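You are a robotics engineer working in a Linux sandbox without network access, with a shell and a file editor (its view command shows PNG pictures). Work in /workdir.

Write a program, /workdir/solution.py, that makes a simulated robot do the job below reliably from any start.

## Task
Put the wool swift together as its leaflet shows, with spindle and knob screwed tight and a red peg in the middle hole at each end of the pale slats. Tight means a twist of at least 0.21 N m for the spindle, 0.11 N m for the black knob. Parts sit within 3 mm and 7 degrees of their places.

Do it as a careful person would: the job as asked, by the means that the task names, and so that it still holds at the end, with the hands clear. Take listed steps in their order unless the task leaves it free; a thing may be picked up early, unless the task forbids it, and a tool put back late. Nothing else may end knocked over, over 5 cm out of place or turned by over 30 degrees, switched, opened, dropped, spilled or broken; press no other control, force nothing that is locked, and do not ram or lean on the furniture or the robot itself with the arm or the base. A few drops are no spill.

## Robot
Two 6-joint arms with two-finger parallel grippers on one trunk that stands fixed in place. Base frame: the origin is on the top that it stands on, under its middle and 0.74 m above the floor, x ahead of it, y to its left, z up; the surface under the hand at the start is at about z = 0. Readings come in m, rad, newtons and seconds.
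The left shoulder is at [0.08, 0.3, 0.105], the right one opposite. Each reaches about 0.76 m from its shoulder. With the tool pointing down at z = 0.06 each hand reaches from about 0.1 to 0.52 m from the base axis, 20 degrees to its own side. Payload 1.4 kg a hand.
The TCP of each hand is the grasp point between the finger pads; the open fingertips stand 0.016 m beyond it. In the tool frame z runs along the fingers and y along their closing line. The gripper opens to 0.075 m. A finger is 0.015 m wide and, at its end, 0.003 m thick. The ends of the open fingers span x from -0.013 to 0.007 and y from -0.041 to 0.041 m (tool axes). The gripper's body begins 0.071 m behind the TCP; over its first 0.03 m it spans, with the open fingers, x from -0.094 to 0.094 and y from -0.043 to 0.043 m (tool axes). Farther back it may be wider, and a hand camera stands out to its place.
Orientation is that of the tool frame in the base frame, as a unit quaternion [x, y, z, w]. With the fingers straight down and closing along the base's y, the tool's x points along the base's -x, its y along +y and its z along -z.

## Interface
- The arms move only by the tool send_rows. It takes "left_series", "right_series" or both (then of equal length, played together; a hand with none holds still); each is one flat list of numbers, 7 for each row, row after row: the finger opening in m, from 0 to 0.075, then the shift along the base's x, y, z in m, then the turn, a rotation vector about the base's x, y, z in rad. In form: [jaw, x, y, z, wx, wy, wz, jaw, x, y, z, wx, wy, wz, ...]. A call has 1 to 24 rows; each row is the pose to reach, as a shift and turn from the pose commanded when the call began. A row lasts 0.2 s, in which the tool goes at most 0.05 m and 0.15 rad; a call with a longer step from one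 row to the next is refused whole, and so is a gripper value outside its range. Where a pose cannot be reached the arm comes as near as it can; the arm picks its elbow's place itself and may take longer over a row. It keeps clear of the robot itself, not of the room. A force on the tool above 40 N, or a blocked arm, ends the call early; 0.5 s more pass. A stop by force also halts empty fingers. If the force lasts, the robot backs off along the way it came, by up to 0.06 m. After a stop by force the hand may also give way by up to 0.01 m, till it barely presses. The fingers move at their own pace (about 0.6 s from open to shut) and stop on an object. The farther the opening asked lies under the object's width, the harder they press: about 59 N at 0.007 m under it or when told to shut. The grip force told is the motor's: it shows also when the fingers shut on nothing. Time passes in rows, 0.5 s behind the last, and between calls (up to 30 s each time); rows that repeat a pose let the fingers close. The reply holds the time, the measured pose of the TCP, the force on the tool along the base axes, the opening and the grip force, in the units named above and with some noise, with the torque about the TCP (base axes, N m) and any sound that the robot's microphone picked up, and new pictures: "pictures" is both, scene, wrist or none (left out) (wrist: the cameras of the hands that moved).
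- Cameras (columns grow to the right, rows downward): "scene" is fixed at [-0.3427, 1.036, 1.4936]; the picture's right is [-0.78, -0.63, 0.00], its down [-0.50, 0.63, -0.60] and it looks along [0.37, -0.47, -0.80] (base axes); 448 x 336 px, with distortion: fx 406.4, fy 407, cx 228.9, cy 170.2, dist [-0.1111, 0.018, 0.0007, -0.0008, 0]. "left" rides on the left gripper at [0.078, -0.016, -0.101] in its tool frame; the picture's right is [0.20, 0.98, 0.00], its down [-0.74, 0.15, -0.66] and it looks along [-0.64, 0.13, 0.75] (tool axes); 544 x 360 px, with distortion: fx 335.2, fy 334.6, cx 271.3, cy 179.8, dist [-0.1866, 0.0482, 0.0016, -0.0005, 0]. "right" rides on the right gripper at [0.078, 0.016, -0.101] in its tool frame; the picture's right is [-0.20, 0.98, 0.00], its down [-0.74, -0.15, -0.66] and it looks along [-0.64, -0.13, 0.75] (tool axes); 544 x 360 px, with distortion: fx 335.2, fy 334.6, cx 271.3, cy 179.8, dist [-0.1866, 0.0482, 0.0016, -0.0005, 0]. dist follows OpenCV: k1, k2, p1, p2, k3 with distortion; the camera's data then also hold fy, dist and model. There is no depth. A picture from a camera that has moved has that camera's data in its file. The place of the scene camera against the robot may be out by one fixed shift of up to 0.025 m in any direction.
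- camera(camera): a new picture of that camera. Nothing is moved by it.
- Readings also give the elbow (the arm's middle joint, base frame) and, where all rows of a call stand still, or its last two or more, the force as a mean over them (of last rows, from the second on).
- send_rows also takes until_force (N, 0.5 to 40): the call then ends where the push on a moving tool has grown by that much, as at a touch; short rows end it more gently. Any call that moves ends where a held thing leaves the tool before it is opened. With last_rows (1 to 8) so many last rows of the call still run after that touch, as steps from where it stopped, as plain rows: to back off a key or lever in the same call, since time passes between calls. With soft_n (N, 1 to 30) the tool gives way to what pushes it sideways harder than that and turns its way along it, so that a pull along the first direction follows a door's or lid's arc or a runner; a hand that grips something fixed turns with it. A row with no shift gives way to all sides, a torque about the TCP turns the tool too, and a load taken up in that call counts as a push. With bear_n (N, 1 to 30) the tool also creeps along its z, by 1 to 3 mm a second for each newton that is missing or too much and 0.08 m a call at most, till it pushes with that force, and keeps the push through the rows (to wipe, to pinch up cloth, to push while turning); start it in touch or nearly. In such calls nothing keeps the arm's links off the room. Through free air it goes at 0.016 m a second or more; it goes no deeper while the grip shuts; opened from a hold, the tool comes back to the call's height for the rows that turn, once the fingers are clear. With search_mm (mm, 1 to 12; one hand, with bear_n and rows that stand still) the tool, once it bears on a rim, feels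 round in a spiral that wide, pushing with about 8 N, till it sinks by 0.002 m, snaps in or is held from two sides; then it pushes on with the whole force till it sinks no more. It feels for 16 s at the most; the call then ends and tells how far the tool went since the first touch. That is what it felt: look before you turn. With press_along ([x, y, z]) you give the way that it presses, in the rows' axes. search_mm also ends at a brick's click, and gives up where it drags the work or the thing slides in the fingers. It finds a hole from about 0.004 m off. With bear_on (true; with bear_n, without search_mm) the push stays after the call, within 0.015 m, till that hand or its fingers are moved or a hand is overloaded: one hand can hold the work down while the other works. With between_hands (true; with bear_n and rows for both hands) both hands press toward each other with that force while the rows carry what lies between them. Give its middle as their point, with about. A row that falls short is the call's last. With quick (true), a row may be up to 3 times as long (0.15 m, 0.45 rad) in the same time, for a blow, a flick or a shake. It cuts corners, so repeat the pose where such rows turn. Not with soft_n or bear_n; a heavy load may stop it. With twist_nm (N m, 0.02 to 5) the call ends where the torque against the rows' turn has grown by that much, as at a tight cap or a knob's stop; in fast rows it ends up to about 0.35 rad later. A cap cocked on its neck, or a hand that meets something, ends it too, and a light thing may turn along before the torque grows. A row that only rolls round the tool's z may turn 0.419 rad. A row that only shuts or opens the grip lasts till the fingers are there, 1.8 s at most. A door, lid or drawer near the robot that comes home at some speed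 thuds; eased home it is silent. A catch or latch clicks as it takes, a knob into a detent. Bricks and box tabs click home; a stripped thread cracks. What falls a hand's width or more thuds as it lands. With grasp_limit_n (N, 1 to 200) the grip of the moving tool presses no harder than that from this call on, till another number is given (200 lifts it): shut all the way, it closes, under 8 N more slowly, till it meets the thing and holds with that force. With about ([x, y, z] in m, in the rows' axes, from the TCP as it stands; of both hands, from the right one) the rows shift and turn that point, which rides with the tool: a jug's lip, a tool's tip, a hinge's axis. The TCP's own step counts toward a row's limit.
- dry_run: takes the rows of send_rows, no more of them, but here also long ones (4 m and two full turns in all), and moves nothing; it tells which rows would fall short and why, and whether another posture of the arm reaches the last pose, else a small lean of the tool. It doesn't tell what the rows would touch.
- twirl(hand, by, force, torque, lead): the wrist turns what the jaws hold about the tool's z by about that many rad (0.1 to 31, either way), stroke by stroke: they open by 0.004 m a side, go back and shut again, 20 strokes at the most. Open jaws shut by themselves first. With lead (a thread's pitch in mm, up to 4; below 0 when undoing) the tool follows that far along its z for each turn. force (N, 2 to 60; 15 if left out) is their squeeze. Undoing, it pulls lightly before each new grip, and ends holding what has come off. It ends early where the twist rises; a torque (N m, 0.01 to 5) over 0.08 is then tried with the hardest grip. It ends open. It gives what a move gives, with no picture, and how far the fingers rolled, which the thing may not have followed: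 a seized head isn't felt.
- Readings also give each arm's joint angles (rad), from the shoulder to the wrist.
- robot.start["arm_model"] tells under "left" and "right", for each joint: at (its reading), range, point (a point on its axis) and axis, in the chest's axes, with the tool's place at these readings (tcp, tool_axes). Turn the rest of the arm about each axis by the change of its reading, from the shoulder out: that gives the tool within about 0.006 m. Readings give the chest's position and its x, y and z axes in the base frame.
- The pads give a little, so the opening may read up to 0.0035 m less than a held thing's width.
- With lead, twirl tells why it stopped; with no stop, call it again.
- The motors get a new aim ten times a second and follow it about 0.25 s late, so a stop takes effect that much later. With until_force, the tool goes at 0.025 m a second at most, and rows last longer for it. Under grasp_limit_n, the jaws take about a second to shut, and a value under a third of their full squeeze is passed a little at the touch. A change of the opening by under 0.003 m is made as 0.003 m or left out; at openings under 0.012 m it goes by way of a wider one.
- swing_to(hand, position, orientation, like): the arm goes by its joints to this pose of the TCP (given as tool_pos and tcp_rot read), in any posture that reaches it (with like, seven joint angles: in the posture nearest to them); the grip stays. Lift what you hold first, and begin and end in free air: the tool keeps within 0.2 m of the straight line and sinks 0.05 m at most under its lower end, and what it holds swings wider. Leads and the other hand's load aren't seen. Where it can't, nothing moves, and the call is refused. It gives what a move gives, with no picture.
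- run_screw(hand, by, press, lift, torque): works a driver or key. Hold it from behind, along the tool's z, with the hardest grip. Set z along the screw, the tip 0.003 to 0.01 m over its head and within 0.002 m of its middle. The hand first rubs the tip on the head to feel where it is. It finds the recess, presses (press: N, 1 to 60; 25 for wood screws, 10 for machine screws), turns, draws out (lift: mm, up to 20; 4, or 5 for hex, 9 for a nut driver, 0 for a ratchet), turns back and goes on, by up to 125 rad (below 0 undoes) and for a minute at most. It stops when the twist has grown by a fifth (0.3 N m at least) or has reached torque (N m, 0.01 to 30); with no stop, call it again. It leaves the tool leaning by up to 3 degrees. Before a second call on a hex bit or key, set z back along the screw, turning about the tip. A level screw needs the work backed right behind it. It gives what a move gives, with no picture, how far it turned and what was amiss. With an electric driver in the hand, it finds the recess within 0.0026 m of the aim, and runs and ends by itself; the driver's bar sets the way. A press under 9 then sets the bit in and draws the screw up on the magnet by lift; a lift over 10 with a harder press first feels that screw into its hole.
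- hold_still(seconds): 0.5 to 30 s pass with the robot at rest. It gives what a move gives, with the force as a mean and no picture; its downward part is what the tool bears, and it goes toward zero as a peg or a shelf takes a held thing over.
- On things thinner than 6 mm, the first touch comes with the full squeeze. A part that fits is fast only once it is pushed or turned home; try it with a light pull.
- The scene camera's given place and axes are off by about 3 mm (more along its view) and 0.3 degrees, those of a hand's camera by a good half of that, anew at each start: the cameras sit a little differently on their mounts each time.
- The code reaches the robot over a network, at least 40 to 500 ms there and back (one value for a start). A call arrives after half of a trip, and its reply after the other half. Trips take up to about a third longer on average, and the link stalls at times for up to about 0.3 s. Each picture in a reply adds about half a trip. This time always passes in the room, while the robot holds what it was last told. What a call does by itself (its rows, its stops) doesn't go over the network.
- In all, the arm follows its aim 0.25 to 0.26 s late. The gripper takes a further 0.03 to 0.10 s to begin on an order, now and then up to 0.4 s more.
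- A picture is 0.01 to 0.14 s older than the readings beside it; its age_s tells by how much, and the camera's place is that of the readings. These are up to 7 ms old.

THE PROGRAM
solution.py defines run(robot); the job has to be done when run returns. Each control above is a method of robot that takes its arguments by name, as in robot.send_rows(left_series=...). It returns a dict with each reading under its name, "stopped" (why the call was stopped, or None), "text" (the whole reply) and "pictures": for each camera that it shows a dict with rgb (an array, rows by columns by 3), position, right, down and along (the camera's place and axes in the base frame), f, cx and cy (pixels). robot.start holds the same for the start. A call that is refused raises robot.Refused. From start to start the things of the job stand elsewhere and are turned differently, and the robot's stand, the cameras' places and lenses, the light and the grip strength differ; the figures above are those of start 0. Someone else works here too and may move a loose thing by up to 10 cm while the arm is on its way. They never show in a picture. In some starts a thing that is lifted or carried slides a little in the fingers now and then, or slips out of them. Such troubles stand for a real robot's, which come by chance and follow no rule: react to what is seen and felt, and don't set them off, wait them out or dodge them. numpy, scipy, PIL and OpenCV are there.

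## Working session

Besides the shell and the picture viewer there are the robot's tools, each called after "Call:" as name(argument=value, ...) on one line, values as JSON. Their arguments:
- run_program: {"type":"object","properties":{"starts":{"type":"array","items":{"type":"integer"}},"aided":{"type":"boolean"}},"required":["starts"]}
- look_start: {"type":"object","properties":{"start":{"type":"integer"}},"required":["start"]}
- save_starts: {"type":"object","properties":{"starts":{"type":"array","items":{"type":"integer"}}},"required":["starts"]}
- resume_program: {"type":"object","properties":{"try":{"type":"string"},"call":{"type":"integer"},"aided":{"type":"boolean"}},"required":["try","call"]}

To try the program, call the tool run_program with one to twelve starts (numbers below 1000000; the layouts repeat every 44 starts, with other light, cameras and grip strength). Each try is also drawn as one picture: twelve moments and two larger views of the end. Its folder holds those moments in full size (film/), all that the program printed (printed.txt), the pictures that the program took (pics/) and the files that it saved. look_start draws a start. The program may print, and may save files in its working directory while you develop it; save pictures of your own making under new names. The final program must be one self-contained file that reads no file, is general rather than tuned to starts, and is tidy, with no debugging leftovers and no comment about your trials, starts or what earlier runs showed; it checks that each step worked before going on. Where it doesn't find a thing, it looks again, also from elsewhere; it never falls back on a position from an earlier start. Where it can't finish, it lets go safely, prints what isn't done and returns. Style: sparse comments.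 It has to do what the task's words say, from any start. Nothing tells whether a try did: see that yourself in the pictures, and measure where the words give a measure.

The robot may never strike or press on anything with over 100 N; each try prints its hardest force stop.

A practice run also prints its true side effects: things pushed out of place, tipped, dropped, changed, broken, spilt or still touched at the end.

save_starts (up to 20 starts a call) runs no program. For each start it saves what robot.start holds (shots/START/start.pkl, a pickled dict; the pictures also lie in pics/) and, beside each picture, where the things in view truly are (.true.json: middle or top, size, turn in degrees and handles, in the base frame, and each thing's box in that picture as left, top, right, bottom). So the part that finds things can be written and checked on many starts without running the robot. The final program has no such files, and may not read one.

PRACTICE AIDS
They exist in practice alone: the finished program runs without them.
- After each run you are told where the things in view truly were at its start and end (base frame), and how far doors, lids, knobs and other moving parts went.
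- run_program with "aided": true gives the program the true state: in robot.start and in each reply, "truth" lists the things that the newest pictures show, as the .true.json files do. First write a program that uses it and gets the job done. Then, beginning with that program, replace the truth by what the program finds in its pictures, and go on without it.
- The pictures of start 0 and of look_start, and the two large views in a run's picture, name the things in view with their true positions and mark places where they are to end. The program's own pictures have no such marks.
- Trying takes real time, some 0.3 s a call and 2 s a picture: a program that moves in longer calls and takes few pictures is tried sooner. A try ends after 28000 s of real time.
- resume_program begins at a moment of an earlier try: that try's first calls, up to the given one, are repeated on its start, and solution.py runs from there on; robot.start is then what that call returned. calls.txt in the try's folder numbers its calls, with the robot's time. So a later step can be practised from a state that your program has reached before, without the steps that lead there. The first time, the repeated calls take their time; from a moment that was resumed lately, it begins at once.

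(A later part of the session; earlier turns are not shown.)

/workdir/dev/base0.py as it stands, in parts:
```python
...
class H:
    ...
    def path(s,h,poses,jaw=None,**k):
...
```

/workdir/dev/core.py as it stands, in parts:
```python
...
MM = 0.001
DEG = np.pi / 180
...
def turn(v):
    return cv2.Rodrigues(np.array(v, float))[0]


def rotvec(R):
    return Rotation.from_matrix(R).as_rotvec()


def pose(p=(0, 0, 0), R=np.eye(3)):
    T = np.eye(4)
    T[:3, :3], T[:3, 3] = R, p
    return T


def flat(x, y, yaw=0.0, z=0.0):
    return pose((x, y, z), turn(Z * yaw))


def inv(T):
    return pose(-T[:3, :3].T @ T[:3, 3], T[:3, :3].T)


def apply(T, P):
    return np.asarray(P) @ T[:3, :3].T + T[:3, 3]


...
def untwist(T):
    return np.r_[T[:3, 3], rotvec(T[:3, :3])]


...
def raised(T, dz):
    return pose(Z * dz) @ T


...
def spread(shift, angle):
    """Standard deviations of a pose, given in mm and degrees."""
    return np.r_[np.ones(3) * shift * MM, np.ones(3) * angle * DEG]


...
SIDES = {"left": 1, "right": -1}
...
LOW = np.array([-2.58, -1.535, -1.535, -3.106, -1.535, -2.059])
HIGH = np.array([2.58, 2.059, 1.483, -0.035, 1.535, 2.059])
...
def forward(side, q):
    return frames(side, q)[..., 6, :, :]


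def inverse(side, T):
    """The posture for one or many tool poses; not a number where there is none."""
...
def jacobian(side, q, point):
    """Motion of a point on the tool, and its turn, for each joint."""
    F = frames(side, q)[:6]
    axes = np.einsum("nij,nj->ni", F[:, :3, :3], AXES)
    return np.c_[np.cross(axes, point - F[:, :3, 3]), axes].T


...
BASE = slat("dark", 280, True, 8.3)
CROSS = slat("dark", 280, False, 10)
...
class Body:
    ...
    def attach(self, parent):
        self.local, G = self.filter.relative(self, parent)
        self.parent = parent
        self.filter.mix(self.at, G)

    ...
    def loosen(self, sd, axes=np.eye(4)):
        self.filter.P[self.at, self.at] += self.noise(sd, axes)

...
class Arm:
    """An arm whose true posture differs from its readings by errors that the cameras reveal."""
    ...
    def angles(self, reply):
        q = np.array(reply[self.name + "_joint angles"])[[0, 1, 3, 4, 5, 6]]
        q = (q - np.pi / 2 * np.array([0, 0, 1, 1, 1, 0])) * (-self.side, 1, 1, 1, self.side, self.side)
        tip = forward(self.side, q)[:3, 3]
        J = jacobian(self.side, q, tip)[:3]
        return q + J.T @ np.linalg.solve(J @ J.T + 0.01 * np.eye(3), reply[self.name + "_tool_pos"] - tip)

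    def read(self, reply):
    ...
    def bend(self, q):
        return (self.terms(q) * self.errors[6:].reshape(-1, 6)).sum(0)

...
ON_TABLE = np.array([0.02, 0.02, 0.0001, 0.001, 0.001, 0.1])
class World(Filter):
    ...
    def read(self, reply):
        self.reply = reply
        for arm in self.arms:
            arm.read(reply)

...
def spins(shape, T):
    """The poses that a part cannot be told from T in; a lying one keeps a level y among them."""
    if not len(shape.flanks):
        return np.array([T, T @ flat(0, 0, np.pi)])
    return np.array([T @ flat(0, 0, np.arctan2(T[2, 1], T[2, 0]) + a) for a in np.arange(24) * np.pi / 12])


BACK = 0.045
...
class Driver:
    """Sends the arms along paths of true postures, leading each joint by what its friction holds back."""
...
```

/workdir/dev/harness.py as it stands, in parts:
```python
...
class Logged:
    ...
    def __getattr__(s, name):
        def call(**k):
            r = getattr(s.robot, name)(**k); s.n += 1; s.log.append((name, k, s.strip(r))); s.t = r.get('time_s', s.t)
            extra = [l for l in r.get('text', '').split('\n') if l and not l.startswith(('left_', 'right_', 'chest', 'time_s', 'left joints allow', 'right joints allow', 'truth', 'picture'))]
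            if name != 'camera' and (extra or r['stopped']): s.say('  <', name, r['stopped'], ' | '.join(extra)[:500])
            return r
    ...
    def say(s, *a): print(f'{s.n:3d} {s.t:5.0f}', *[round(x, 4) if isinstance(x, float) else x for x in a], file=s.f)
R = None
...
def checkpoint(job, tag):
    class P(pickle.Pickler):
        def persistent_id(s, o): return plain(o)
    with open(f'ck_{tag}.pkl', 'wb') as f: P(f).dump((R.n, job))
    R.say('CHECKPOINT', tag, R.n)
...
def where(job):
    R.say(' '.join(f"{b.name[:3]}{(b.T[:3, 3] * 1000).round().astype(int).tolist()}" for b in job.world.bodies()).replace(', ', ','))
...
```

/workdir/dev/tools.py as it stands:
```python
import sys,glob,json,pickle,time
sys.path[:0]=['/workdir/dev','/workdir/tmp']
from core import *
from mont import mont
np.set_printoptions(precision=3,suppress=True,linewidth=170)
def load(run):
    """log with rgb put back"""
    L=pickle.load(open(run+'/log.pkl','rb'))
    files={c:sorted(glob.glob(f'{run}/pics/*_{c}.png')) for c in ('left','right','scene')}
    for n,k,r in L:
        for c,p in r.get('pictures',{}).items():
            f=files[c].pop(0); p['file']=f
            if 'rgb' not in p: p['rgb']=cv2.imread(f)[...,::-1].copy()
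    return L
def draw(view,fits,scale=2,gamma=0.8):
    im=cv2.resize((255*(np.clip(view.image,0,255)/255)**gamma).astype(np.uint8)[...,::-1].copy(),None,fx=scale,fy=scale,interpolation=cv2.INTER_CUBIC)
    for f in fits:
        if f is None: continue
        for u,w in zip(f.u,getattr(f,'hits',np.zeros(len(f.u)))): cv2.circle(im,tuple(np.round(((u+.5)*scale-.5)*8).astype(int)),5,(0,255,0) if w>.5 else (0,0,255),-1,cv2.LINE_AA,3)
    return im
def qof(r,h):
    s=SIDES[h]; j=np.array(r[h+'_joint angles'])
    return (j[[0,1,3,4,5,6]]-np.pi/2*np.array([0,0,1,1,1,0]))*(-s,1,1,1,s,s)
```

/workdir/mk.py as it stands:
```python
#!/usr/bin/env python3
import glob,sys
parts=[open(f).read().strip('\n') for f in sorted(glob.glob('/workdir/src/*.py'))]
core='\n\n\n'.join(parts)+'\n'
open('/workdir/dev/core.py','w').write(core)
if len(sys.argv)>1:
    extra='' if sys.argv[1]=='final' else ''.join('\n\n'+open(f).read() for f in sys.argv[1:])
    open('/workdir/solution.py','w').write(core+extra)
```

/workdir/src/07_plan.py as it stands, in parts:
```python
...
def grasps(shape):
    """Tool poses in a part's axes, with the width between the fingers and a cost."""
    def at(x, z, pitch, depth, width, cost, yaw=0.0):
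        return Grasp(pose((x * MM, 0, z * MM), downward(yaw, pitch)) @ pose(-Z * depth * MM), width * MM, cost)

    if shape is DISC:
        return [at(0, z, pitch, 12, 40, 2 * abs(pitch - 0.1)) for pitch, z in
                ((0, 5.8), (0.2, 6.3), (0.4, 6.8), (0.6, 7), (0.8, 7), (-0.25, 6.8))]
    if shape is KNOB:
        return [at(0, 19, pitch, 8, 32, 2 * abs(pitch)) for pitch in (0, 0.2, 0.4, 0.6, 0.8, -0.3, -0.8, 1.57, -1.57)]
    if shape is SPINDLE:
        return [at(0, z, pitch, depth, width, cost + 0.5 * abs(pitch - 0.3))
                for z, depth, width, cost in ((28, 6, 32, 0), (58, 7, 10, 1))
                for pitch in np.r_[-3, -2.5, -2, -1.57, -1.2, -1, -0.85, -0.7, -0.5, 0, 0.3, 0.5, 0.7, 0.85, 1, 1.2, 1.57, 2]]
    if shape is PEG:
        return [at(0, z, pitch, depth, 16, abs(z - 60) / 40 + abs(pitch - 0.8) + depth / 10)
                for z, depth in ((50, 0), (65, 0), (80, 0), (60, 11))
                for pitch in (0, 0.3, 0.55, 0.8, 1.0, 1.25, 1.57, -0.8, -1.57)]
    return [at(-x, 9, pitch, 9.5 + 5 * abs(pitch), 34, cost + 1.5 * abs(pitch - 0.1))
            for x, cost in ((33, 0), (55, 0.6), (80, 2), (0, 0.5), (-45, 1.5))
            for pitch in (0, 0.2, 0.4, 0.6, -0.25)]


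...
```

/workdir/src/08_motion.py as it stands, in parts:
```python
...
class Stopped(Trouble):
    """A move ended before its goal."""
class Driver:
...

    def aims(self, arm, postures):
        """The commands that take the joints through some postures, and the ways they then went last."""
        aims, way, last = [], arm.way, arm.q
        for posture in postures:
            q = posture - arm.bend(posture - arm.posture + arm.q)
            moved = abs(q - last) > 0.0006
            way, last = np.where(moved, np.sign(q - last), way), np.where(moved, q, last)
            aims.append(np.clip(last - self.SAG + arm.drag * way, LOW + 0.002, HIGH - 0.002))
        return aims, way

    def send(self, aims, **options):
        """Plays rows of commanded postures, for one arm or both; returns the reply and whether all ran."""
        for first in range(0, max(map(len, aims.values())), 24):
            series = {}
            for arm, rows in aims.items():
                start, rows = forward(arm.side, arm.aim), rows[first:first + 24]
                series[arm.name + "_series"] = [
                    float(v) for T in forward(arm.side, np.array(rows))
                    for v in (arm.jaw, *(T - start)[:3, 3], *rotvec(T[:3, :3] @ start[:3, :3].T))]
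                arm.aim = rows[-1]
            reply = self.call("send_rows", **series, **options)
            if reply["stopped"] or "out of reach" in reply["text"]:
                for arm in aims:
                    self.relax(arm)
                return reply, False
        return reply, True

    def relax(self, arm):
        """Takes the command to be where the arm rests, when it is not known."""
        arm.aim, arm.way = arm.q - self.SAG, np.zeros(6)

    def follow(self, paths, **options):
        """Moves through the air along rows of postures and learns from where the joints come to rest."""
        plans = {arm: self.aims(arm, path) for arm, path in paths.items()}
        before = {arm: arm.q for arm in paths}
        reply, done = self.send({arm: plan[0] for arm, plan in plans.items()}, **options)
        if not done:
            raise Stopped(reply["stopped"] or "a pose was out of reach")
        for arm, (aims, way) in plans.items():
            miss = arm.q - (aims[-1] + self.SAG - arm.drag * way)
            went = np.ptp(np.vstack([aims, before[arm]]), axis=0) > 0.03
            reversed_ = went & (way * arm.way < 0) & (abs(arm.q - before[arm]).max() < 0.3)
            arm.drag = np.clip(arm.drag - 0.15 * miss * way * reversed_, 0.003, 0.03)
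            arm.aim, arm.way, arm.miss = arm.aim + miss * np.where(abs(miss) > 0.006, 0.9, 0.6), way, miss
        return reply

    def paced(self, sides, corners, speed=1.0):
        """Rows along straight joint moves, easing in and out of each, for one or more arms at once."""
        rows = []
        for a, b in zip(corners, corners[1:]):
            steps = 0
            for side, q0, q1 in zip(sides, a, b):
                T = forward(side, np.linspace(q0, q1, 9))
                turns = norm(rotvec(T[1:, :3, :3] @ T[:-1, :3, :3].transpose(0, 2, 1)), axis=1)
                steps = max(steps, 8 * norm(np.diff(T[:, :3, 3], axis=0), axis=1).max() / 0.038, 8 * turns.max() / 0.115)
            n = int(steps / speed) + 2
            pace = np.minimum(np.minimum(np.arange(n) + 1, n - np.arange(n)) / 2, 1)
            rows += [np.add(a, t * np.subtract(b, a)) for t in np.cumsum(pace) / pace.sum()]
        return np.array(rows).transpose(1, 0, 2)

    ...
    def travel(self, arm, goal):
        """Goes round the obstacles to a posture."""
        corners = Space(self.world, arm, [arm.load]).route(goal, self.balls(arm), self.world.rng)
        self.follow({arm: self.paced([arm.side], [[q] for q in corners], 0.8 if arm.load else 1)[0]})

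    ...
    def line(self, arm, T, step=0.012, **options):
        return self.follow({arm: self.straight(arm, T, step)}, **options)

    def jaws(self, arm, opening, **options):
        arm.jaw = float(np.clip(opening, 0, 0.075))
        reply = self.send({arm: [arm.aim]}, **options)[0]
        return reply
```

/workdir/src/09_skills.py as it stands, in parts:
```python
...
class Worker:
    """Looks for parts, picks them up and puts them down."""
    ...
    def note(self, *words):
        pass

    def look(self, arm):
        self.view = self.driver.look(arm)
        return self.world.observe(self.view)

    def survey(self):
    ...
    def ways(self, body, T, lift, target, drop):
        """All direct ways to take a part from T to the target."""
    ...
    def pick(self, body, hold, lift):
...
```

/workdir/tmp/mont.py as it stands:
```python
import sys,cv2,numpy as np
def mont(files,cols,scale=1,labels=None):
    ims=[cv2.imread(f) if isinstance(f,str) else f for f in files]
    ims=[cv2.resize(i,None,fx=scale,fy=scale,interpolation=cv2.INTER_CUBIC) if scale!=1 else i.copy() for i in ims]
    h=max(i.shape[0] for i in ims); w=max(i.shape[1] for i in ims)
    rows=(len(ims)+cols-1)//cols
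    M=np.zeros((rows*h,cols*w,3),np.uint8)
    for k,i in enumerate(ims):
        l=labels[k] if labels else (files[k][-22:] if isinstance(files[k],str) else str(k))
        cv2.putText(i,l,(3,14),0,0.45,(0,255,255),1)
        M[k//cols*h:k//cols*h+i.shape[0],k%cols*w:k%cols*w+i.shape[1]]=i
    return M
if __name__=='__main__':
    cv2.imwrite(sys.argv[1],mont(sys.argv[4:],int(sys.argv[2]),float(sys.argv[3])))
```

View /workdir/runs/011_start3/film.png

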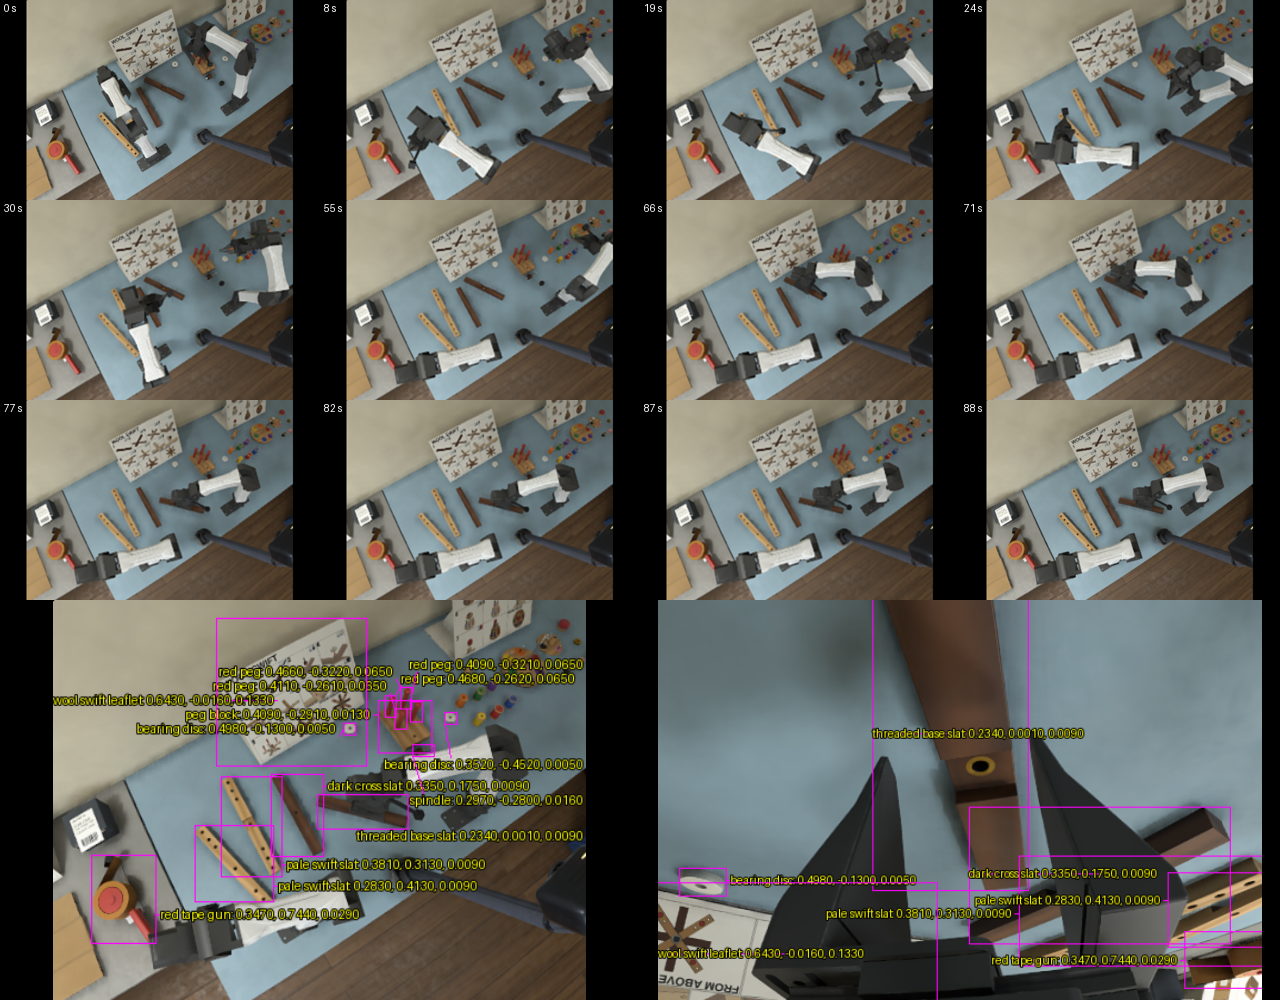

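View /workdir/tmp/a.png

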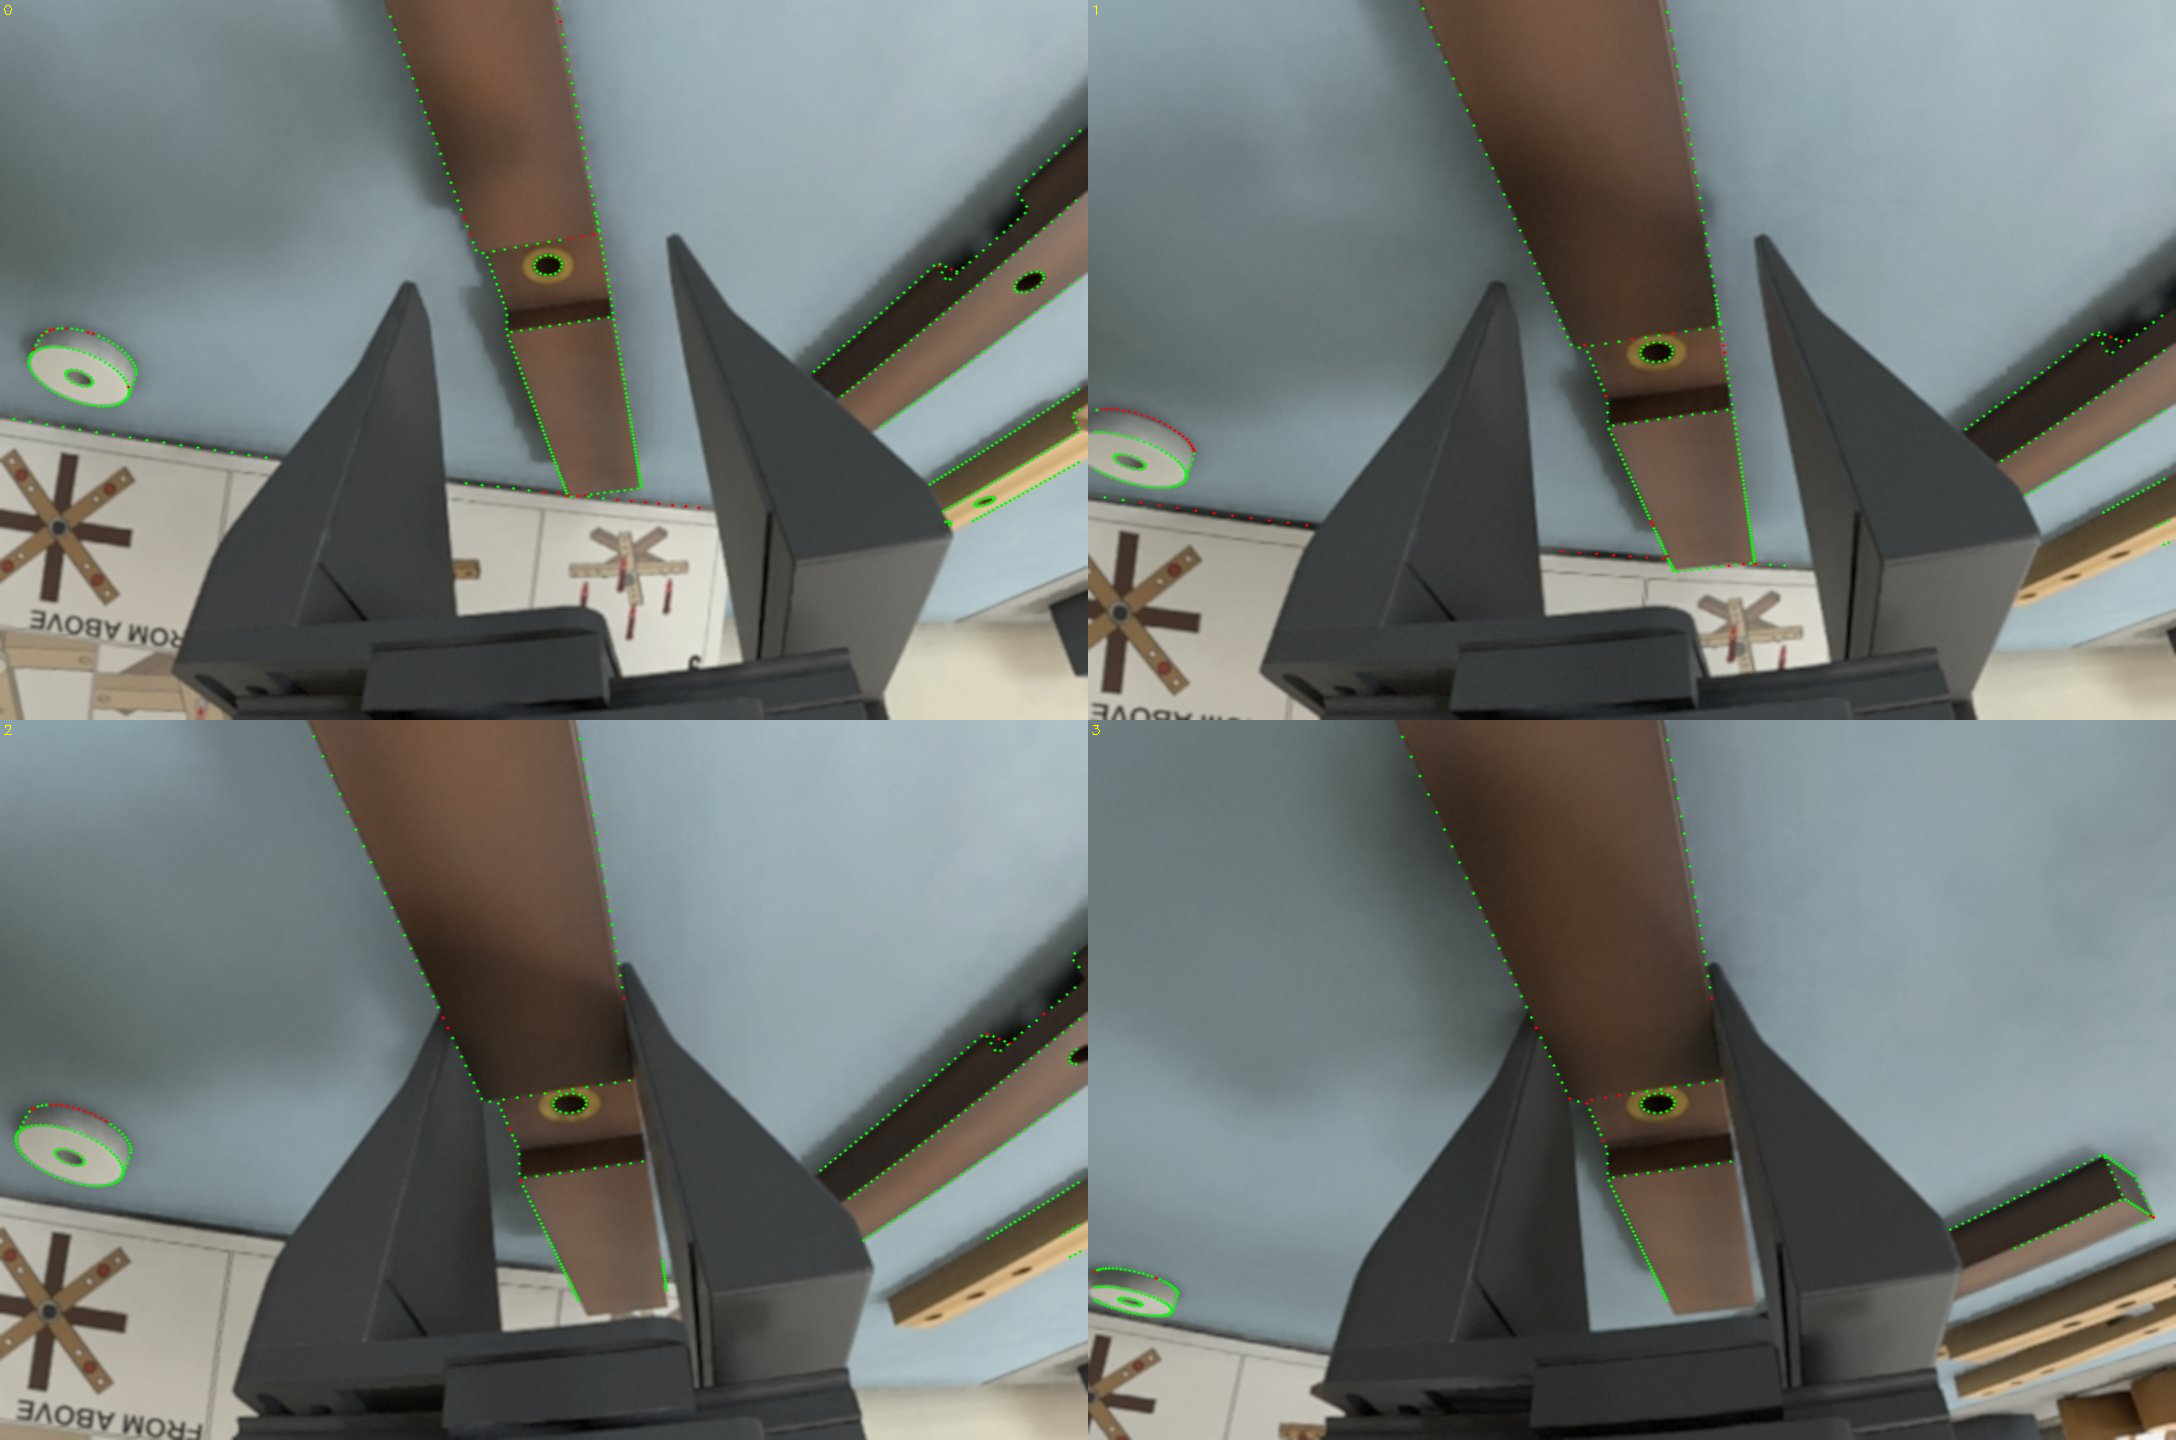

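```bash
cd /workdir && sed -i 's/at(-x, 9, pitch, 9.5/at(x, 9, pitch, 9.5/' src/07_plan.py && ./mk.py && cat > tmp/c1.py <<'E'
import sys; sys.path.insert(0,'/workdir/dev')
from tools import *
np.set_printoptions(precision=0,suppress=True,linewidth=200)
def chain(run,h):
    L=pickle.load(open(run+'/log.pkl','rb')); s=SIDES[h]
    class A: name=h; side=s
    ang=lambda r: Arm.angles(A,r)
    q=ang(L[0][2]); C=forward(s,q-Driver.SAG); out=[]
    for i,(n,k,r) in enumerate(L[1:],1):
        if h+'_tool_pos' not in r: continue
        rows=np.array(k.get(h+'_series',np.zeros(7))).reshape(-1,7)
        Cs=np.array([pose(C[:3,3]+w[1:4],turn(w[4:])@C[:3,:3]) for w in rows]); c=inverse(s,np.array([C,*Cs])); C=Cs[-1]
        q1=ang(r); out.append((i,len(rows),c,q,q1,r,k)); q=q1
    return out
if __name__=='__main__':
  for i,n,c,q0,q1,r,k in chain(sys.argv[1],sys.argv[2]):
    f=lambda v:' '.join(f'{x*1000:5.0f}' for x in v)
    print(f'{i:3d} {n:2d} last',f(c[-1]-c[-2]),'| moved',f(q1-q0),'| q-c',f(q1-c[-1]))
E
python tmp/c1.py runs/011_start3 right
```

```text
  1  3 last     4   -30     2    -6    -9    -6 | moved    15  -110    16   -25   -37   -22 | q-c    -8    30    -1    12    11    10
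  2  5 last   -28   -42    35     0     4    28 | moved  -225  -340   269    11    26   216 | q-c     5    25   -13    -4   -14   -18
  3 18 last     8   -10     2     2   -18    46 | moved   265  -368    90    24  -597  1571 | q-c    -1    -4    25   -35     5   -26
  6  7 last   -50     2    -2     2    -0    -1 | moved  -598    31   -24    51   -43    -2 | q-c    16   -14    48    -7   -33   -23
  9 24 last    28     1    -2     1    30   -84 | moved   642   -30     9   -49   738 -1930 | q-c   -16     0    24    11    -8    38
 10 15 last    12     1    -2     3    17   -39 | moved   384    23   -36    41   471 -1180 | q-c   -15    -9    40     4    -4    32
 13  6 last   -46    -1     3    -3     2    -4 | moved  -460     3    28   -47    20   -72 | q-c     3     0    15    -9    -5    -0
 16  6 last   -58    -0     0     2     1     4 | moved  -584   -14    21    22    12    61 | q-c    -8    -7    33   -23     0     3
 19  8 last   -55    -1    -1    -0    -0    -1 | moved  -766    14   -25   -22    -7   -50 | q-c    -2   -11    44   -20    -1    -3
 22  1 last     0     0     0     0     0     0 | moved    -3     5    -9     0     5     5 | q-c    -6    -6    34   -20     3     2
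 23 24 last    67    35   -14   -10   -23    48 | moved  1606   836  -374  -196  -549  1105 | q-c    -3    -5    13    17    21   -19
 24  5 last    34    18    -7    -5   -11    24 | moved   303   160   -73   -43  -103   215 | q-c    -2    -3     4    19    20   -20
 26  4 last    -5    11    23   -34     4     1 | moved   -19    33   105  -137     4     8 | q-c     9    -6   -18    22   -11   -15
 28  1 last    -4    13    14   -17    12     4 | moved    -4    13    11   -21    10     5 | q-c     9    -6   -21    18   -14   -14
 29  1 last     0     0     0     0     0     0 | moved     0     1    -0    -3     6     2 | q-c     9    -5   -21    15    -8   -12
 30  4 last    -0    -3   -34    37     0     0 | moved    -3     0  -108   136     6     4 | q-c     6    39    18    -9    -7   -11
 32  7 last    21   -42    56   -18    -1    -1 | moved   253  -489   669  -204   -16   -16 | q-c    -4    50   -20    22    10     7
 34  3 last     0    12    34   -48    -0    -1 | moved     3    18   109  -132     5    -3 | q-c    -3    11   -19    34    -6     8
 35  1 last   -15    20     6   -23   -24     1 | moved    -5    13    12   -34    -3     0 | q-c     7     3   -12    23    15     7
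 36  1 last    14    10   -33    25    -1     0 | moved     6     5    -6     5    -1    -2 | q-c    -2    -2    15     2    15     5
 37  1 last   -15     6    37   -35     0    22 | moved    -6     3    -1     0    -1     2 | q-c     7    -5   -24    37    13   -15
 38  1 last    14     7    12   -19    21   -23 | moved     5     0     0     1     3    -2 | q-c    -2   -12   -36    57    -5     5
 40  1 last   -14    -1     2    -1     1    24 | moved    -5     1    -1    -0     1     2 | q-c     7   -10   -39    58    -5   -17
 41  1 last     0     0     0     0     0     0 | moved    -5     1     4    -5    -4    10 | q-c     2    -9   -35    52   -10    -7
 43  4 last     2   -20   -21    41    -1    -2 | moved     6   -83   -42   107    -6     3 | q-c    -7    30    22   -24    12    15
```

```bash
cd /workdir && cat > tmp/c2.py <<'E'
from c1 import *
from scipy.optimize import least_squares
def data(run,h,skip=()):
    L=pickle.load(open(run+'/log.pkl','rb')); s=SIDES[h]
    class A: name=h; side=s
    ang=lambda r: Arm.angles(A,r)
    q=ang(L[0][2]); C=forward(s,q); out=[]
    for i,(n,k,r) in enumerate(L[1:],1):
        if h+'_tool_pos' not in r: continue
        if r['stopped']: break
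        rows=np.array(k.get(h+'_series',np.zeros(7))).reshape(-1,7)
        Cs=np.array([C]+[pose(C[:3,3]+w[1:4],turn(w[4:])@C[:3,:3]) for w in rows]); C=Cs[-1]
        q1=ang(r); out.append((i,Cs,q,q1)); q=q1
    return out
def model(D,s,x):
    off=x[:6]; drag=x[6:12]; sag=x[12:18]; res=[]
    for i,Cs,q0,q1 in D:
        C=Cs.copy(); C[:,:3,3]+=off[:3]; C[:,:3,:3]=C[:,:3,:3]@turn(off[3:]); c=inverse(s,C); q=q0
        for ci in c: q=np.clip(q,ci+sag-drag,ci+sag+drag)
        res.append((q1-q,q1-c[-1],c[-1]-c[-2]))
    return np.array(res)
if __name__=='__main__':
  h=sys.argv[2]; D=data(sys.argv[1],h); s=SIDES[h]; skip=eval(sys.argv[3]) if len(sys.argv)>3 else []
  use=[d[0] not in skip for d in D]
  x0=np.r_[np.zeros(6),Driver.DRAG,Driver.SAG]
  r=least_squares(lambda x:np.r_[model(D,s,x)[use,0].ravel(),(x-x0)*0.2],x0,loss='soft_l1',f_scale=0.003); print(r.x*1000)
  f=lambda v:' '.join(f'{x*1000:4.0f}' for x in v)
  for d,m in zip(D,model(D,s,r.x)): print(f'{d[0]:3d} last',f(m[2]),'| res',f(m[0]),'| q-c',f(m[1]),'| q',f(d[3][1:4]/10))
E
cd tmp && python c2.py ../runs/011_start3 right "[35,36,37,38,40,41]"; python c2.py ../runs/011_start3 left
```

```text
[  1.  -1.  -1.  -7.   0. -28.   6.  16.  14.  11.  13.  14.   5.   2.  -2.   8.  -8. -35.]
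  1 last    4  -30    3   -7   -9   -6 | res   -3    3    8   -2   -1    1 | q-c   -4   21   -8   16    4  -21 | q   34  -28  -15
  2 last  -28  -42   36    0    3   28 | res   -3   -2   -8    5    3   -1 | q-c    8   16  -24    2  -18  -49 | q   -0   -2  -14
  3 last    7  -11    2    1  -18   47 | res   -0  -10    4  -12   14   -2 | q-c   -1    8  -11  -15   19  -50 | q  -37    7  -12
  6 last  -50    2   -2    2   -0   -1 | res    3    9    1   17  -24   -3 | q-c   14   -5   12   14  -19  -46 | q  -34    5   -7
  9 last   27    0   -2    1   31  -83 | res   -5  -15    9    2   -1   21 | q-c   -6   -1    6   17  -22   -0 | q  -37    6  -12
 10 last   12    0   -1    2   17  -39 | res    2   14   -5   26   -4   11 | q-c    1    1    6   23  -24  -10 | q  -35    2   -7
 13 last  -46   -1    3   -4    2   -4 | res    9    3   -1   -8   -5  -22 | q-c   20    8  -17   11  -26  -44 | q  -34    5  -12
 16 last  -57   -0    0    2    1    4 | res   -3  -14   18    0    1    8 | q-c    8   -3    3   -3  -20  -41 | q  -36    7  -10
 19 last  -55   -1   -1   -0   -0   -2 | res   -2    4    1  -13   -7  -18 | q-c    9   -7   13    5  -20  -40 | q  -34    5  -12
 22 last    0    0    0    0    0    0 | res   -3    5   -8    0    5    5 | q-c    5   -2    4    6  -15  -35 | q  -34    4  -12
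 23 last   68   36  -15   -9  -24   47 | res    2   -2   -2    1    5   -4 | q-c    1  -15    9   20   10  -52 | q   50  -34  -32
 24 last   34   18   -7   -5  -12   24 | res    2   -2   -7    0    7   -1 | q-c    1  -15    4   18   12  -49 | q   66  -41  -36
 26 last   -5   12   22  -34    4    1 | res    1   -8    2    1    1    3 | q-c   12  -21  -13   20  -19  -45 | q   69  -31  -50
 28 last   -4   13   13  -17   12    4 | res    1   -8   -0   -3   -1    4 | q-c   12  -21  -16   16  -21  -45 | q   70  -29  -52
 29 last    0    0    0    0    0    0 | res    1   -6   -0   -3    5    2 | q-c   12  -20  -16   13  -16  -43 | q   70  -30  -52
 30 last   -0   -4  -33   37    0    0 | res   -2    8    7   -7    6    4 | q-c    9   27   19  -10  -14  -41 | q   70  -40  -38
 32 last   21  -42   57  -18   -1   -1 | res    0   20   -9    9   -4   -2 | q-c   -1   38  -25   28    2  -24 | q   22   27  -59
 34 last   -0   13   33  -48   -0   -1 | res    2    9   -6   20    5   -2 | q-c    1   -4  -21   39  -14  -23 | q   23   37  -72
 35 last  -15   21    5  -23  -24    0 | res   -1    1    2    9    2    0 | q-c   10  -12  -14   27    7  -23 | q   25   39  -75
 36 last   14    9  -33   26   -1    0 | res    3   -3    1   10    1   -2 | q-c    2  -16   13    7    7  -25 | q   25   38  -75
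 37 last  -15    7   36  -35    0   22 | res   -1   -7   -9   23    0    2 | q-c   10  -21  -25   42    6  -45 | q   25   38  -75
 38 last   14    7   12  -19   22  -22 | res    2  -15  -21   43    3   -2 | q-c    1  -28  -37   61  -13  -25 | q   25   38  -75
 40 last  -14   -1    2   -1    1   24 | res   -1  -13  -24   44    1    1 | q-c   10  -26  -39   62  -13  -47 | q   26   38  -75
 41 last    0    0    0    0    0    0 | res   -5  -12  -20   38   -4   10 | q-c    5  -25  -35   57  -17  -37 | q   26   38  -75
 43 last    2  -21  -20   41   -1   -2 | res   -3   -0    5  -15   -2    6 | q-c   -4   18   17  -18    3  -16 | q   17   34  -65
[  2.  -1.  -4.  -5.   0. -13.   1.   7.   8.   8.  10.  21.   5.   2. -13.  17.  -5. -27.]
  1 last   -2  -30    3   -6    3    0 | res    1    8    3    1    5    7 | q-c    7   16  -18   27  -10  -22 | q   33  -26  -18
  2 last    2  -42   33    3   -1   -3 | res  -11    2   -3    5   -1    4 | q-c   -8   10  -24   14    5   -1 | q   -1   -0  -14
  3 last   10  -10    2    1   18  -46 | res    3   -0   -9   -0   -9    7 | q-c    7    8  -29    9  -25    2 | q  -36    6  -11
  6 last  -50    0   -0   -0    0   -2 | res    0    4   -3   -3   -1  -11 | q-c    7   -1   -7   10  -16  -17 | q  -34    5  -11
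  9 last   29   -1    1   -1  -32   84 | res   -2    0    1    2    6    0 | q-c    1    9  -13   12   11  -48 | q  -36    5  -10
 10 last   14   -0    0   -1  -15   43 | res    6   -6   13  -17    5    0 | q-c    9    3   -8    6   11  -48 | q  -38    7  -12
 13 last  -51    4   -3    3   -1   -1 | res   21   -0    3    3   -9   -7 | q-c   27   -5   -1   12  -22  -43 | q  -33    5   -9
 16 last  -57   -1   -1   -1    1   -0 | res   -3   -4   -1   -1    3   23 | q-c    3    4   -6   25  -12  -18 | q  -36    4  -10
 19 last  -33   -0    0    1   -1   -1 | res   -4   -5   -2    6   -9   -9 | q-c    2  -10  -23   20   -4  -15 | q  -34    5   -9
 22 last   64   -2    0    2   20  -53 | res   -0    0    2   -0   -2    8 | q-c    3    9  -18    9  -17    3 | q  -40    7   -7
 23 last    0    0    0    0    0    0 | res    1    0   -0   -0    1   -5 | q-c    4    9  -18    9  -14  -11 | q  -40    7   -7
 24 last    0    0    0    0    0    0 | res    0    0    0   -0    0   -0 | q-c    4    9  -18    9  -14  -11 | q  -40    7   -7
 26 last    0    0    0    0    0    0 | res    0    0    0   -0    0    0 | q-c    4    9  -18    9  -14  -11 | q  -40    7   -7
 28 last    0    0    0    0    0    0 | res    0   -0    0   -0    0   -0 | q-c    4    9  -18    9  -14  -11 | q  -40    7   -7
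 29 last    0    0    0    0    0    0 | res    0    0    0   -0    0    0 | q-c    4    9  -18    9  -14  -11 | q  -40    7   -7
 30 last    0    0    0    0    0    0 | res    0   -0    0   -0    0   -0 | q-c    5    9  -18    9  -14  -11 | q  -40    7   -7
 32 last    0    0    0    0    0    0 | res    0    0    0   -0    0    0 | q-c    5    9  -18    9  -14  -11 | q  -40    7   -7
 34 last    0    0    0    0    0    0 | res    0    0   -0   -0    0   -0 | q-c    5    9  -18    9  -13  -11 | q  -40    7   -7
 35 last    0    0    0    0    0    0 | res    0    0    0   -0    0    0 | q-c    5    9  -18    9  -13  -11 | q  -40    7   -7
 36 last    0    0    0    0    0    0 | res    0    0    0   -0    0    0 | q-c    5    9  -18    9  -13  -11 | q  -40    7   -7
 37 last    0    0    0    0    0    0 | res    1    0   -0   -0   -1    0 | q-c    6    9  -18    9  -14  -11 | q  -40    7   -7
 38 last    0    0    0    0    0    0 | res    0    0    0   -0    0    0 | q-c    6    9  -18    9  -14  -11 | q  -40    7   -7
 40 last    0    0    0    0    0    0 | res    0   -0    0   -0    0   -0 | q-c    6    9  -18    9  -14  -11 | q  -40    7   -7
 41 last    0    0    0    0    0    0 | res    0    0    0   -0    0    0 | q-c    6    9  -18    9  -14  -11 | q  -40    7   -7
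 43 last    0    0    0    0    0    0 | res    0    0    0   -0    0    0 | q-c    6    9  -18    9  -14  -11 | q  -40    7   -7
```

```bash
cd /workdir && python - <<'E'
p='src/08_motion.py'; s=open(p).read()
a=s.index('    SAG = '); b=s.index('    def call(')
s=s[:a]+'''    SAG = np.array([0, 6, 2, 0, 0, 0]) * MM
    DRAG = np.array([7, 14, 13, 12, 11, 11]) * MM

    def __init__(self, robot, world):
        self.robot, self.world = robot, world
        for arm in world.arms:
            arm.jaw, arm.drag = 0.075, self.DRAG.copy()
            arm.doubt = np.tile(np.diag([0.0, 0.003 ** 2]), (6, 1, 1))
            self.relax(arm)

'''+s[b:]
a=s.index('    def aims('); b=s.index('    def send(')
s=s[:a]+'''    def aims(self, arm, postures):
        """The commands that take the joints through some postures, and the ways they then went last."""
        aims, way, last = [], np.zeros(6), arm.q
        for posture in postures:
            q = posture - arm.bend(posture - arm.posture + arm.q)
            moved = abs(q - last) > 0.001
            way, last = np.where(moved, np.sign(q - last), way), np.where(moved, q, last)
            aims.append(np.clip(last - self.SAG + arm.drag * way, LOW + 0.002, HIGH - 0.002))
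        return aims, way

'''+s[b:]
a=s.index('    def relax('); b=s.index('    def paced(')
s=s[:a]+'''    def relax(self, arm):
        """Takes the command to be where the arm rests, when it is not known."""
        arm.aim = arm.q - self.SAG
        arm.doubt[:, 0, 0] += 0.015 ** 2

    def follow(self, paths, touching=False, **options):
        """Moves along rows of postures; in the air it learns from where the joints come to rest."""
        plans = {arm: self.aims(arm, path) for arm, path in paths.items()}
        before = {arm: arm.q for arm in paths}
        reply, done = self.send({arm: aims + aims[-1:] for arm, (aims, _) in plans.items()}, **options)
        if not done:
            raise Stopped(reply["stopped"] or "a pose was out of reach")
        for arm, (aims, way) in plans.items():
            arm.miss, arm.way = arm.q - (aims[-1] + self.SAG - arm.drag * way), way
            if not touching:
                gone = min(norm(arm.q - before[arm]), 1)
                P = arm.doubt + np.diag([0.0007 ** 2 + 0.012 ** 2 * gone, 0.003 ** 2 * gone])
                H = np.c_[abs(way), -way]
                PH = np.einsum("nij,nj->ni", P, H)
                K = PH / ((PH * H).sum(1) + 0.002 ** 2 + (0.004 * gone) ** 2)[:, None]
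                arm.doubt = P - K[:, :, None] * PH[:, None]
                arm.aim = arm.aim + K[:, 0] * arm.miss
                arm.drag = np.clip(arm.drag + K[:, 1] * arm.miss, 0.003, 0.03)
        return reply

'''+s[b:]
open(p,'w').write(s)

p='src/09_skills.py'; s=open(p).read()
s+='''
    def landing(self, arm, goal, point, tolerance, subsets):
        """The joint steps, by as few joints as are worth their scatter, that take a point to its goal."""
        at = apply(arm.T, point)
        J = jacobian(arm.side, arm.posture, at) / tolerance[:, None]
        error = np.r_[apply(goal, point) - at, rotvec(goal[:3, :3] @ arm.T[:3, :3].T)] / tolerance
        options = []
        for subset in subsets:
            step = np.zeros(6)
            step[subset] = np.linalg.lstsq(J[:, subset], error, rcond=None)[0]
            rest = norm(error - J @ step)
            options.append((rest ** 2 + (0.0015 * norm(J[:, subset])) ** 2, rest, step))
        return min(options, key=lambda option: option[0])[1:]

    def align(self, arm, goal, point, tolerance, height):
        """Hovers where the shoulder alone will lower a point on the hand to its goal; returns that step."""
        subsets = [[1, *more] for n in range(1, 6) for more in itertools.combinations((0, 2, 3, 4, 5), n)]
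        looked = -9
        for attempt in range(10):
            rest, drop = self.landing(arm, goal(), point, tolerance, [[1]])
            if rest < 1 + 0.08 * attempt and attempt > looked + 2 or attempt == 0:
                self.look(arm)
                looked = attempt
                rest, drop = self.landing(arm, goal(), point, tolerance, [[1]])
            self.note("align", attempt, round(rest, 2), (apply(forward(arm.side, arm.posture + drop), point) - apply(inv(arm.stand) @ goal(), point)) * 1000, round(drop[1] * 1000), arm.miss * 1000 * abs(arm.way))
            if rest < 1 + 0.08 * attempt:
                break
            step = self.landing(arm, goal(), point, tolerance, subsets)[1]
            hover = step[1] + height / jacobian(arm.side, arm.posture, apply(arm.T, point))[2, 1]
            step[1] = hover if abs(hover) > 0.004 else 0
            self.driver.follow({arm: [arm.posture + step]})
        return self.landing(arm, goal(), point, tolerance, [[1]])[1]

    def release(self, arm, parent, gap):
        body = arm.load
        self.driver.jaws(arm, gap)
        arm.load = None
        body.attach(parent)
        body.loosen(spread(0.7, 1))
        self.driver.line(arm, arm.T @ pose(-Z * BACK))
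        return body in self.look(arm)
'''
open(p,'w').write(s)
E
cat > dev/x2.py <<'E'
def rel(a,b): 
    e=untwist(inv(b)@a); return np.r_[e[:3]*1000,e[3:]/DEG]
def main(robot):
    job=Worker(robot); w=job.world; d=job.driver
    job.survey(); where(job); checkpoint(job,'survey')
    site=flat(0.235,0.0,0.0)
    hold=job.ways(w.base,w.base.T,0.04,site,0.04)[0]; R.say(hold.arm.name,hold.cost,hold.gap,rel(hold.grasp.tool,np.eye(4)))
    arm=hold.arm
    job.pick(w.base,hold,0.04); R.say('in hand',rel(inv(w.base.local),hold.grasp.tool))
    T=min(spins(BASE,site),key=lambda S:norm(S@inv(w.base.local)-hold.place))
    d.travel(arm,d.posture(arm,raised(T,0.03)@inv(w.base.local))); job.look(arm)
    d.line(arm,raised(T,0.004)@inv(w.base.local)); d.line(arm,raised(T,-0.001)@inv(w.base.local),touching=True)
    job.release(arm,None,hold.gap); R.say(rel(w.base.T,T)); where(job)
    checkpoint(job,'base')
    b=w.cross; target=w.base.T@flat(0,0,np.pi/2)
    hold=job.ways(b,b.T,0.04,target,0.04)[0]; arm=hold.arm; R.say(arm.name,hold.cost,hold.gap,rel(hold.grasp.tool,np.eye(4)))
    job.pick(b,hold,0.04); R.say('in hand',rel(inv(b.local),hold.grasp.tool))
    local=min(spins(CROSS,flat(0,0,np.pi/2)),key=lambda S:norm(w.base.T@S@inv(b.local)-hold.place))
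    G=lambda z,o=(0,0):raised(w.base.T@local@flat(*o),z)@inv(b.local)
    d.travel(arm,d.posture(arm,G(0.04))); job.look(arm); checkpoint(job,'over')
    for o in [(0,0),(0.001,0),(0,0.001),(0,0),(0.002,0),(0,-0.002)]:
        d.line(arm,G(0.022,o))
        step=job.align(arm,lambda:G(0.017,o),b.local[:3,3],np.r_[0.35*MM,0.35*MM,0.5*MM,1.5*DEG,1.5*DEG,0.5*DEG],0.005)
        d.follow({arm:[arm.posture+step*t for t in (0.5,1,1.3)]},touching=True); R.say(o,'entry',rel(b.T,w.base.T@local),arm.force)
        d.line(arm,raised(arm.T,-0.01),step=0.004,touching=True);  R.say('down',rel(b.T,w.base.T@local),arm.force)
        job.look(arm); R.say('seen',rel(b.T,w.base.T@local))
        w.base.loosen(ON_TABLE*0.05); d.line(arm,G(0.03))
E
./mk.py dev/harness.py dev/x2.py
```

```text
(no output)
```

Call:
run_program(starts=[3])

```text
start 3: the program ran to its end; ended at 54 s after 22 calls; force stops 0; side effects: none; picture: runs/012_start3/film.png
truly, at the start (base frame, m): threaded base slat middle [0.387, 0.028, 0.009], turned 30.0 degrees; dark cross slat middle [0.335, 0.175, 0.009], turned 177.0 degrees; pale swift slat middle [0.381, 0.313, 0.009], turned 178.0 degrees; pale swift slat middle [0.283, 0.413, 0.009], turned -167.0 degrees; red peg middle [0.411, -0.261, 0.065], turned 90.0 degrees; red peg middle [0.468, -0.262, 0.065], turned 88.0 degrees; red peg middle [0.409, -0.321, 0.065], turned 88.0 degrees; red peg middle [0.466, -0.322, 0.065], turned 88.0 degrees; bearing disc middle [0.352, -0.452, 0.005], turned -68.0 degrees; bearing disc middle [0.498, -0.13, 0.005], turned 100.0 degrees; spindle middle [0.297, -0.28, 0.016], turned -179.0 degrees; black knob middle [0.216, -0.306, 0.014], turned 119.0 degrees; peg block middle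 [0.409, -0.291, 0.013], turned -92.0 degrees; wool swift leaflet middle [0.643, -0.016, 0.133], turned -88.0 degrees; turned column middle [0.463, -0.62, 0.04], turned 90.0 degrees
truly, at the end (base frame, m): threaded base slat middle [0.387, 0.028, 0.009], turned 30.0 degrees; dark cross slat middle [0.335, 0.175, 0.009], turned 177.0 degrees; pale swift slat middle [0.381, 0.313, 0.009], turned 178.0 degrees; pale swift slat middle [0.283, 0.413, 0.009], turned -167.0 degrees; red peg middle [0.411, -0.261, 0.065], turned 90.0 degrees; red peg middle [0.468, -0.262, 0.065], turned 88.0 degrees; red peg middle [0.409, -0.321, 0.065], turned 88.0 degrees; red peg middle [0.466, -0.322, 0.065], turned 88.0 degrees; bearing disc middle [0.352, -0.452, 0.005], turned -68.0 degrees; bearing disc middle [0.498, -0.13, 0.005], turned 100.0 degrees; spindle middle [0.297, -0.28, 0.016], turned -179.0 degrees; black knob middle [0.216, -0.306, 0.014], turned 119.0 degrees; yellow cotton reel middle [0.288, -0.525, 0.023], turned 90.0 degrees; red cotton reel middle [0.278, -0.6, 0.023], turned 90.0 degrees; orange cotton reel middle [0.378, -0.52, 0.023], turned 90.0 degrees; green cotton reel middle [0.368, -0.595, 0.023], turned 90.0 degrees
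^^^^^^^^
  File "solution.py", line 1219, in travel
    self.follow({arm: self.paced([arm.side], [[q] for q in corners], 0.8 if arm.load else 1)[0]})
    ~~~~~~~~~~~^^^^^^^^^^^^^^^^^^^^^^^^^^^^^^^^^^^^^^^^^^^^^^^^^^^^^^^^^^^^^^^^^^^^^^^^^^^^^^^^^^
  File "solution.py", line 1170, in follow
    raise Stopped(reply["stopped"] or "a pose was out of reach")
<run_path>.Stopped: a pose was out of reach
```

```bash
cd /workdir && cat > dbg <<'E'
#!/bin/bash
# dbg [run-glob] [from-pattern]
d=$(ls -d /workdir/runs/${1:-}* | tail -1); echo $d
if [ -n "${2:-}" ]; then sed -n "/$2/,\$p" $d/dbg.txt; else cat $d/dbg.txt; fi | grep -v ' v[0-9]* [lr] $' | sed 's/  */ /g' | cut -c1-${3:-200}
E
chmod +x dbg; ./dbg 0 'CHECKPOINT survey'
```

```text
/workdir/runs/012_start3
 21 35 CHECKPOINT survey 21
 21 35 left 0.9777 0.054 [ 28.52 0. 19.59 0. 157.08 0. ]
 22 54 < send_rows None right hand out of reach, approached as far as the arm can: row 7 (row 7: joint 4 at its end (1 is at the shoulder); short by 0.007 m and 0.052 rad)
 22 54 Traceback (most recent call last):
 File "solution.py", line 1444, in run
 try: main(R)
 ~~~~^^^
 File "solution.py", line 1460, in main
 job.pick(w.base,hold,0.04); R.say('in hand',rel(inv(w.base.local),hold.grasp.tool))
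 ~~~~~~~~^^^^^^^^^^^^^^^^^^
 File "solution.py", line 1322, in pick
 self.park(self.other(arm))
 ~~~~~~~~~^^^^^^^^^^^^^^^^^
 File "solution.py", line 1296, in park
 self.driver.travel(arm, rest_posture(arm))
 ~~~~~~~~~~~~~~~~~~^^^^^^^^^^^^^^^^^^^^^^^^
 File "solution.py", line 1219, in travel
 self.follow({arm: self.paced([arm.side], [[q] for q in corners], 0.8 if arm.load else 1)[0]})
 ~~~~~~~~~~~^^^^^^^^^^^^^^^^^^^^^^^^^^^^^^^^^^^^^^^^^^^^^^^^^^^^^^^^^^^^^^^^^^^^^^^^^^^^^^^^^^
 File "solution.py", line 1170, in follow
 raise Stopped(reply["stopped"] or "a pose was out of reach")
<run_path>.Stopped: a pose was out of reach

 22 54 real 58 cpu 17
```

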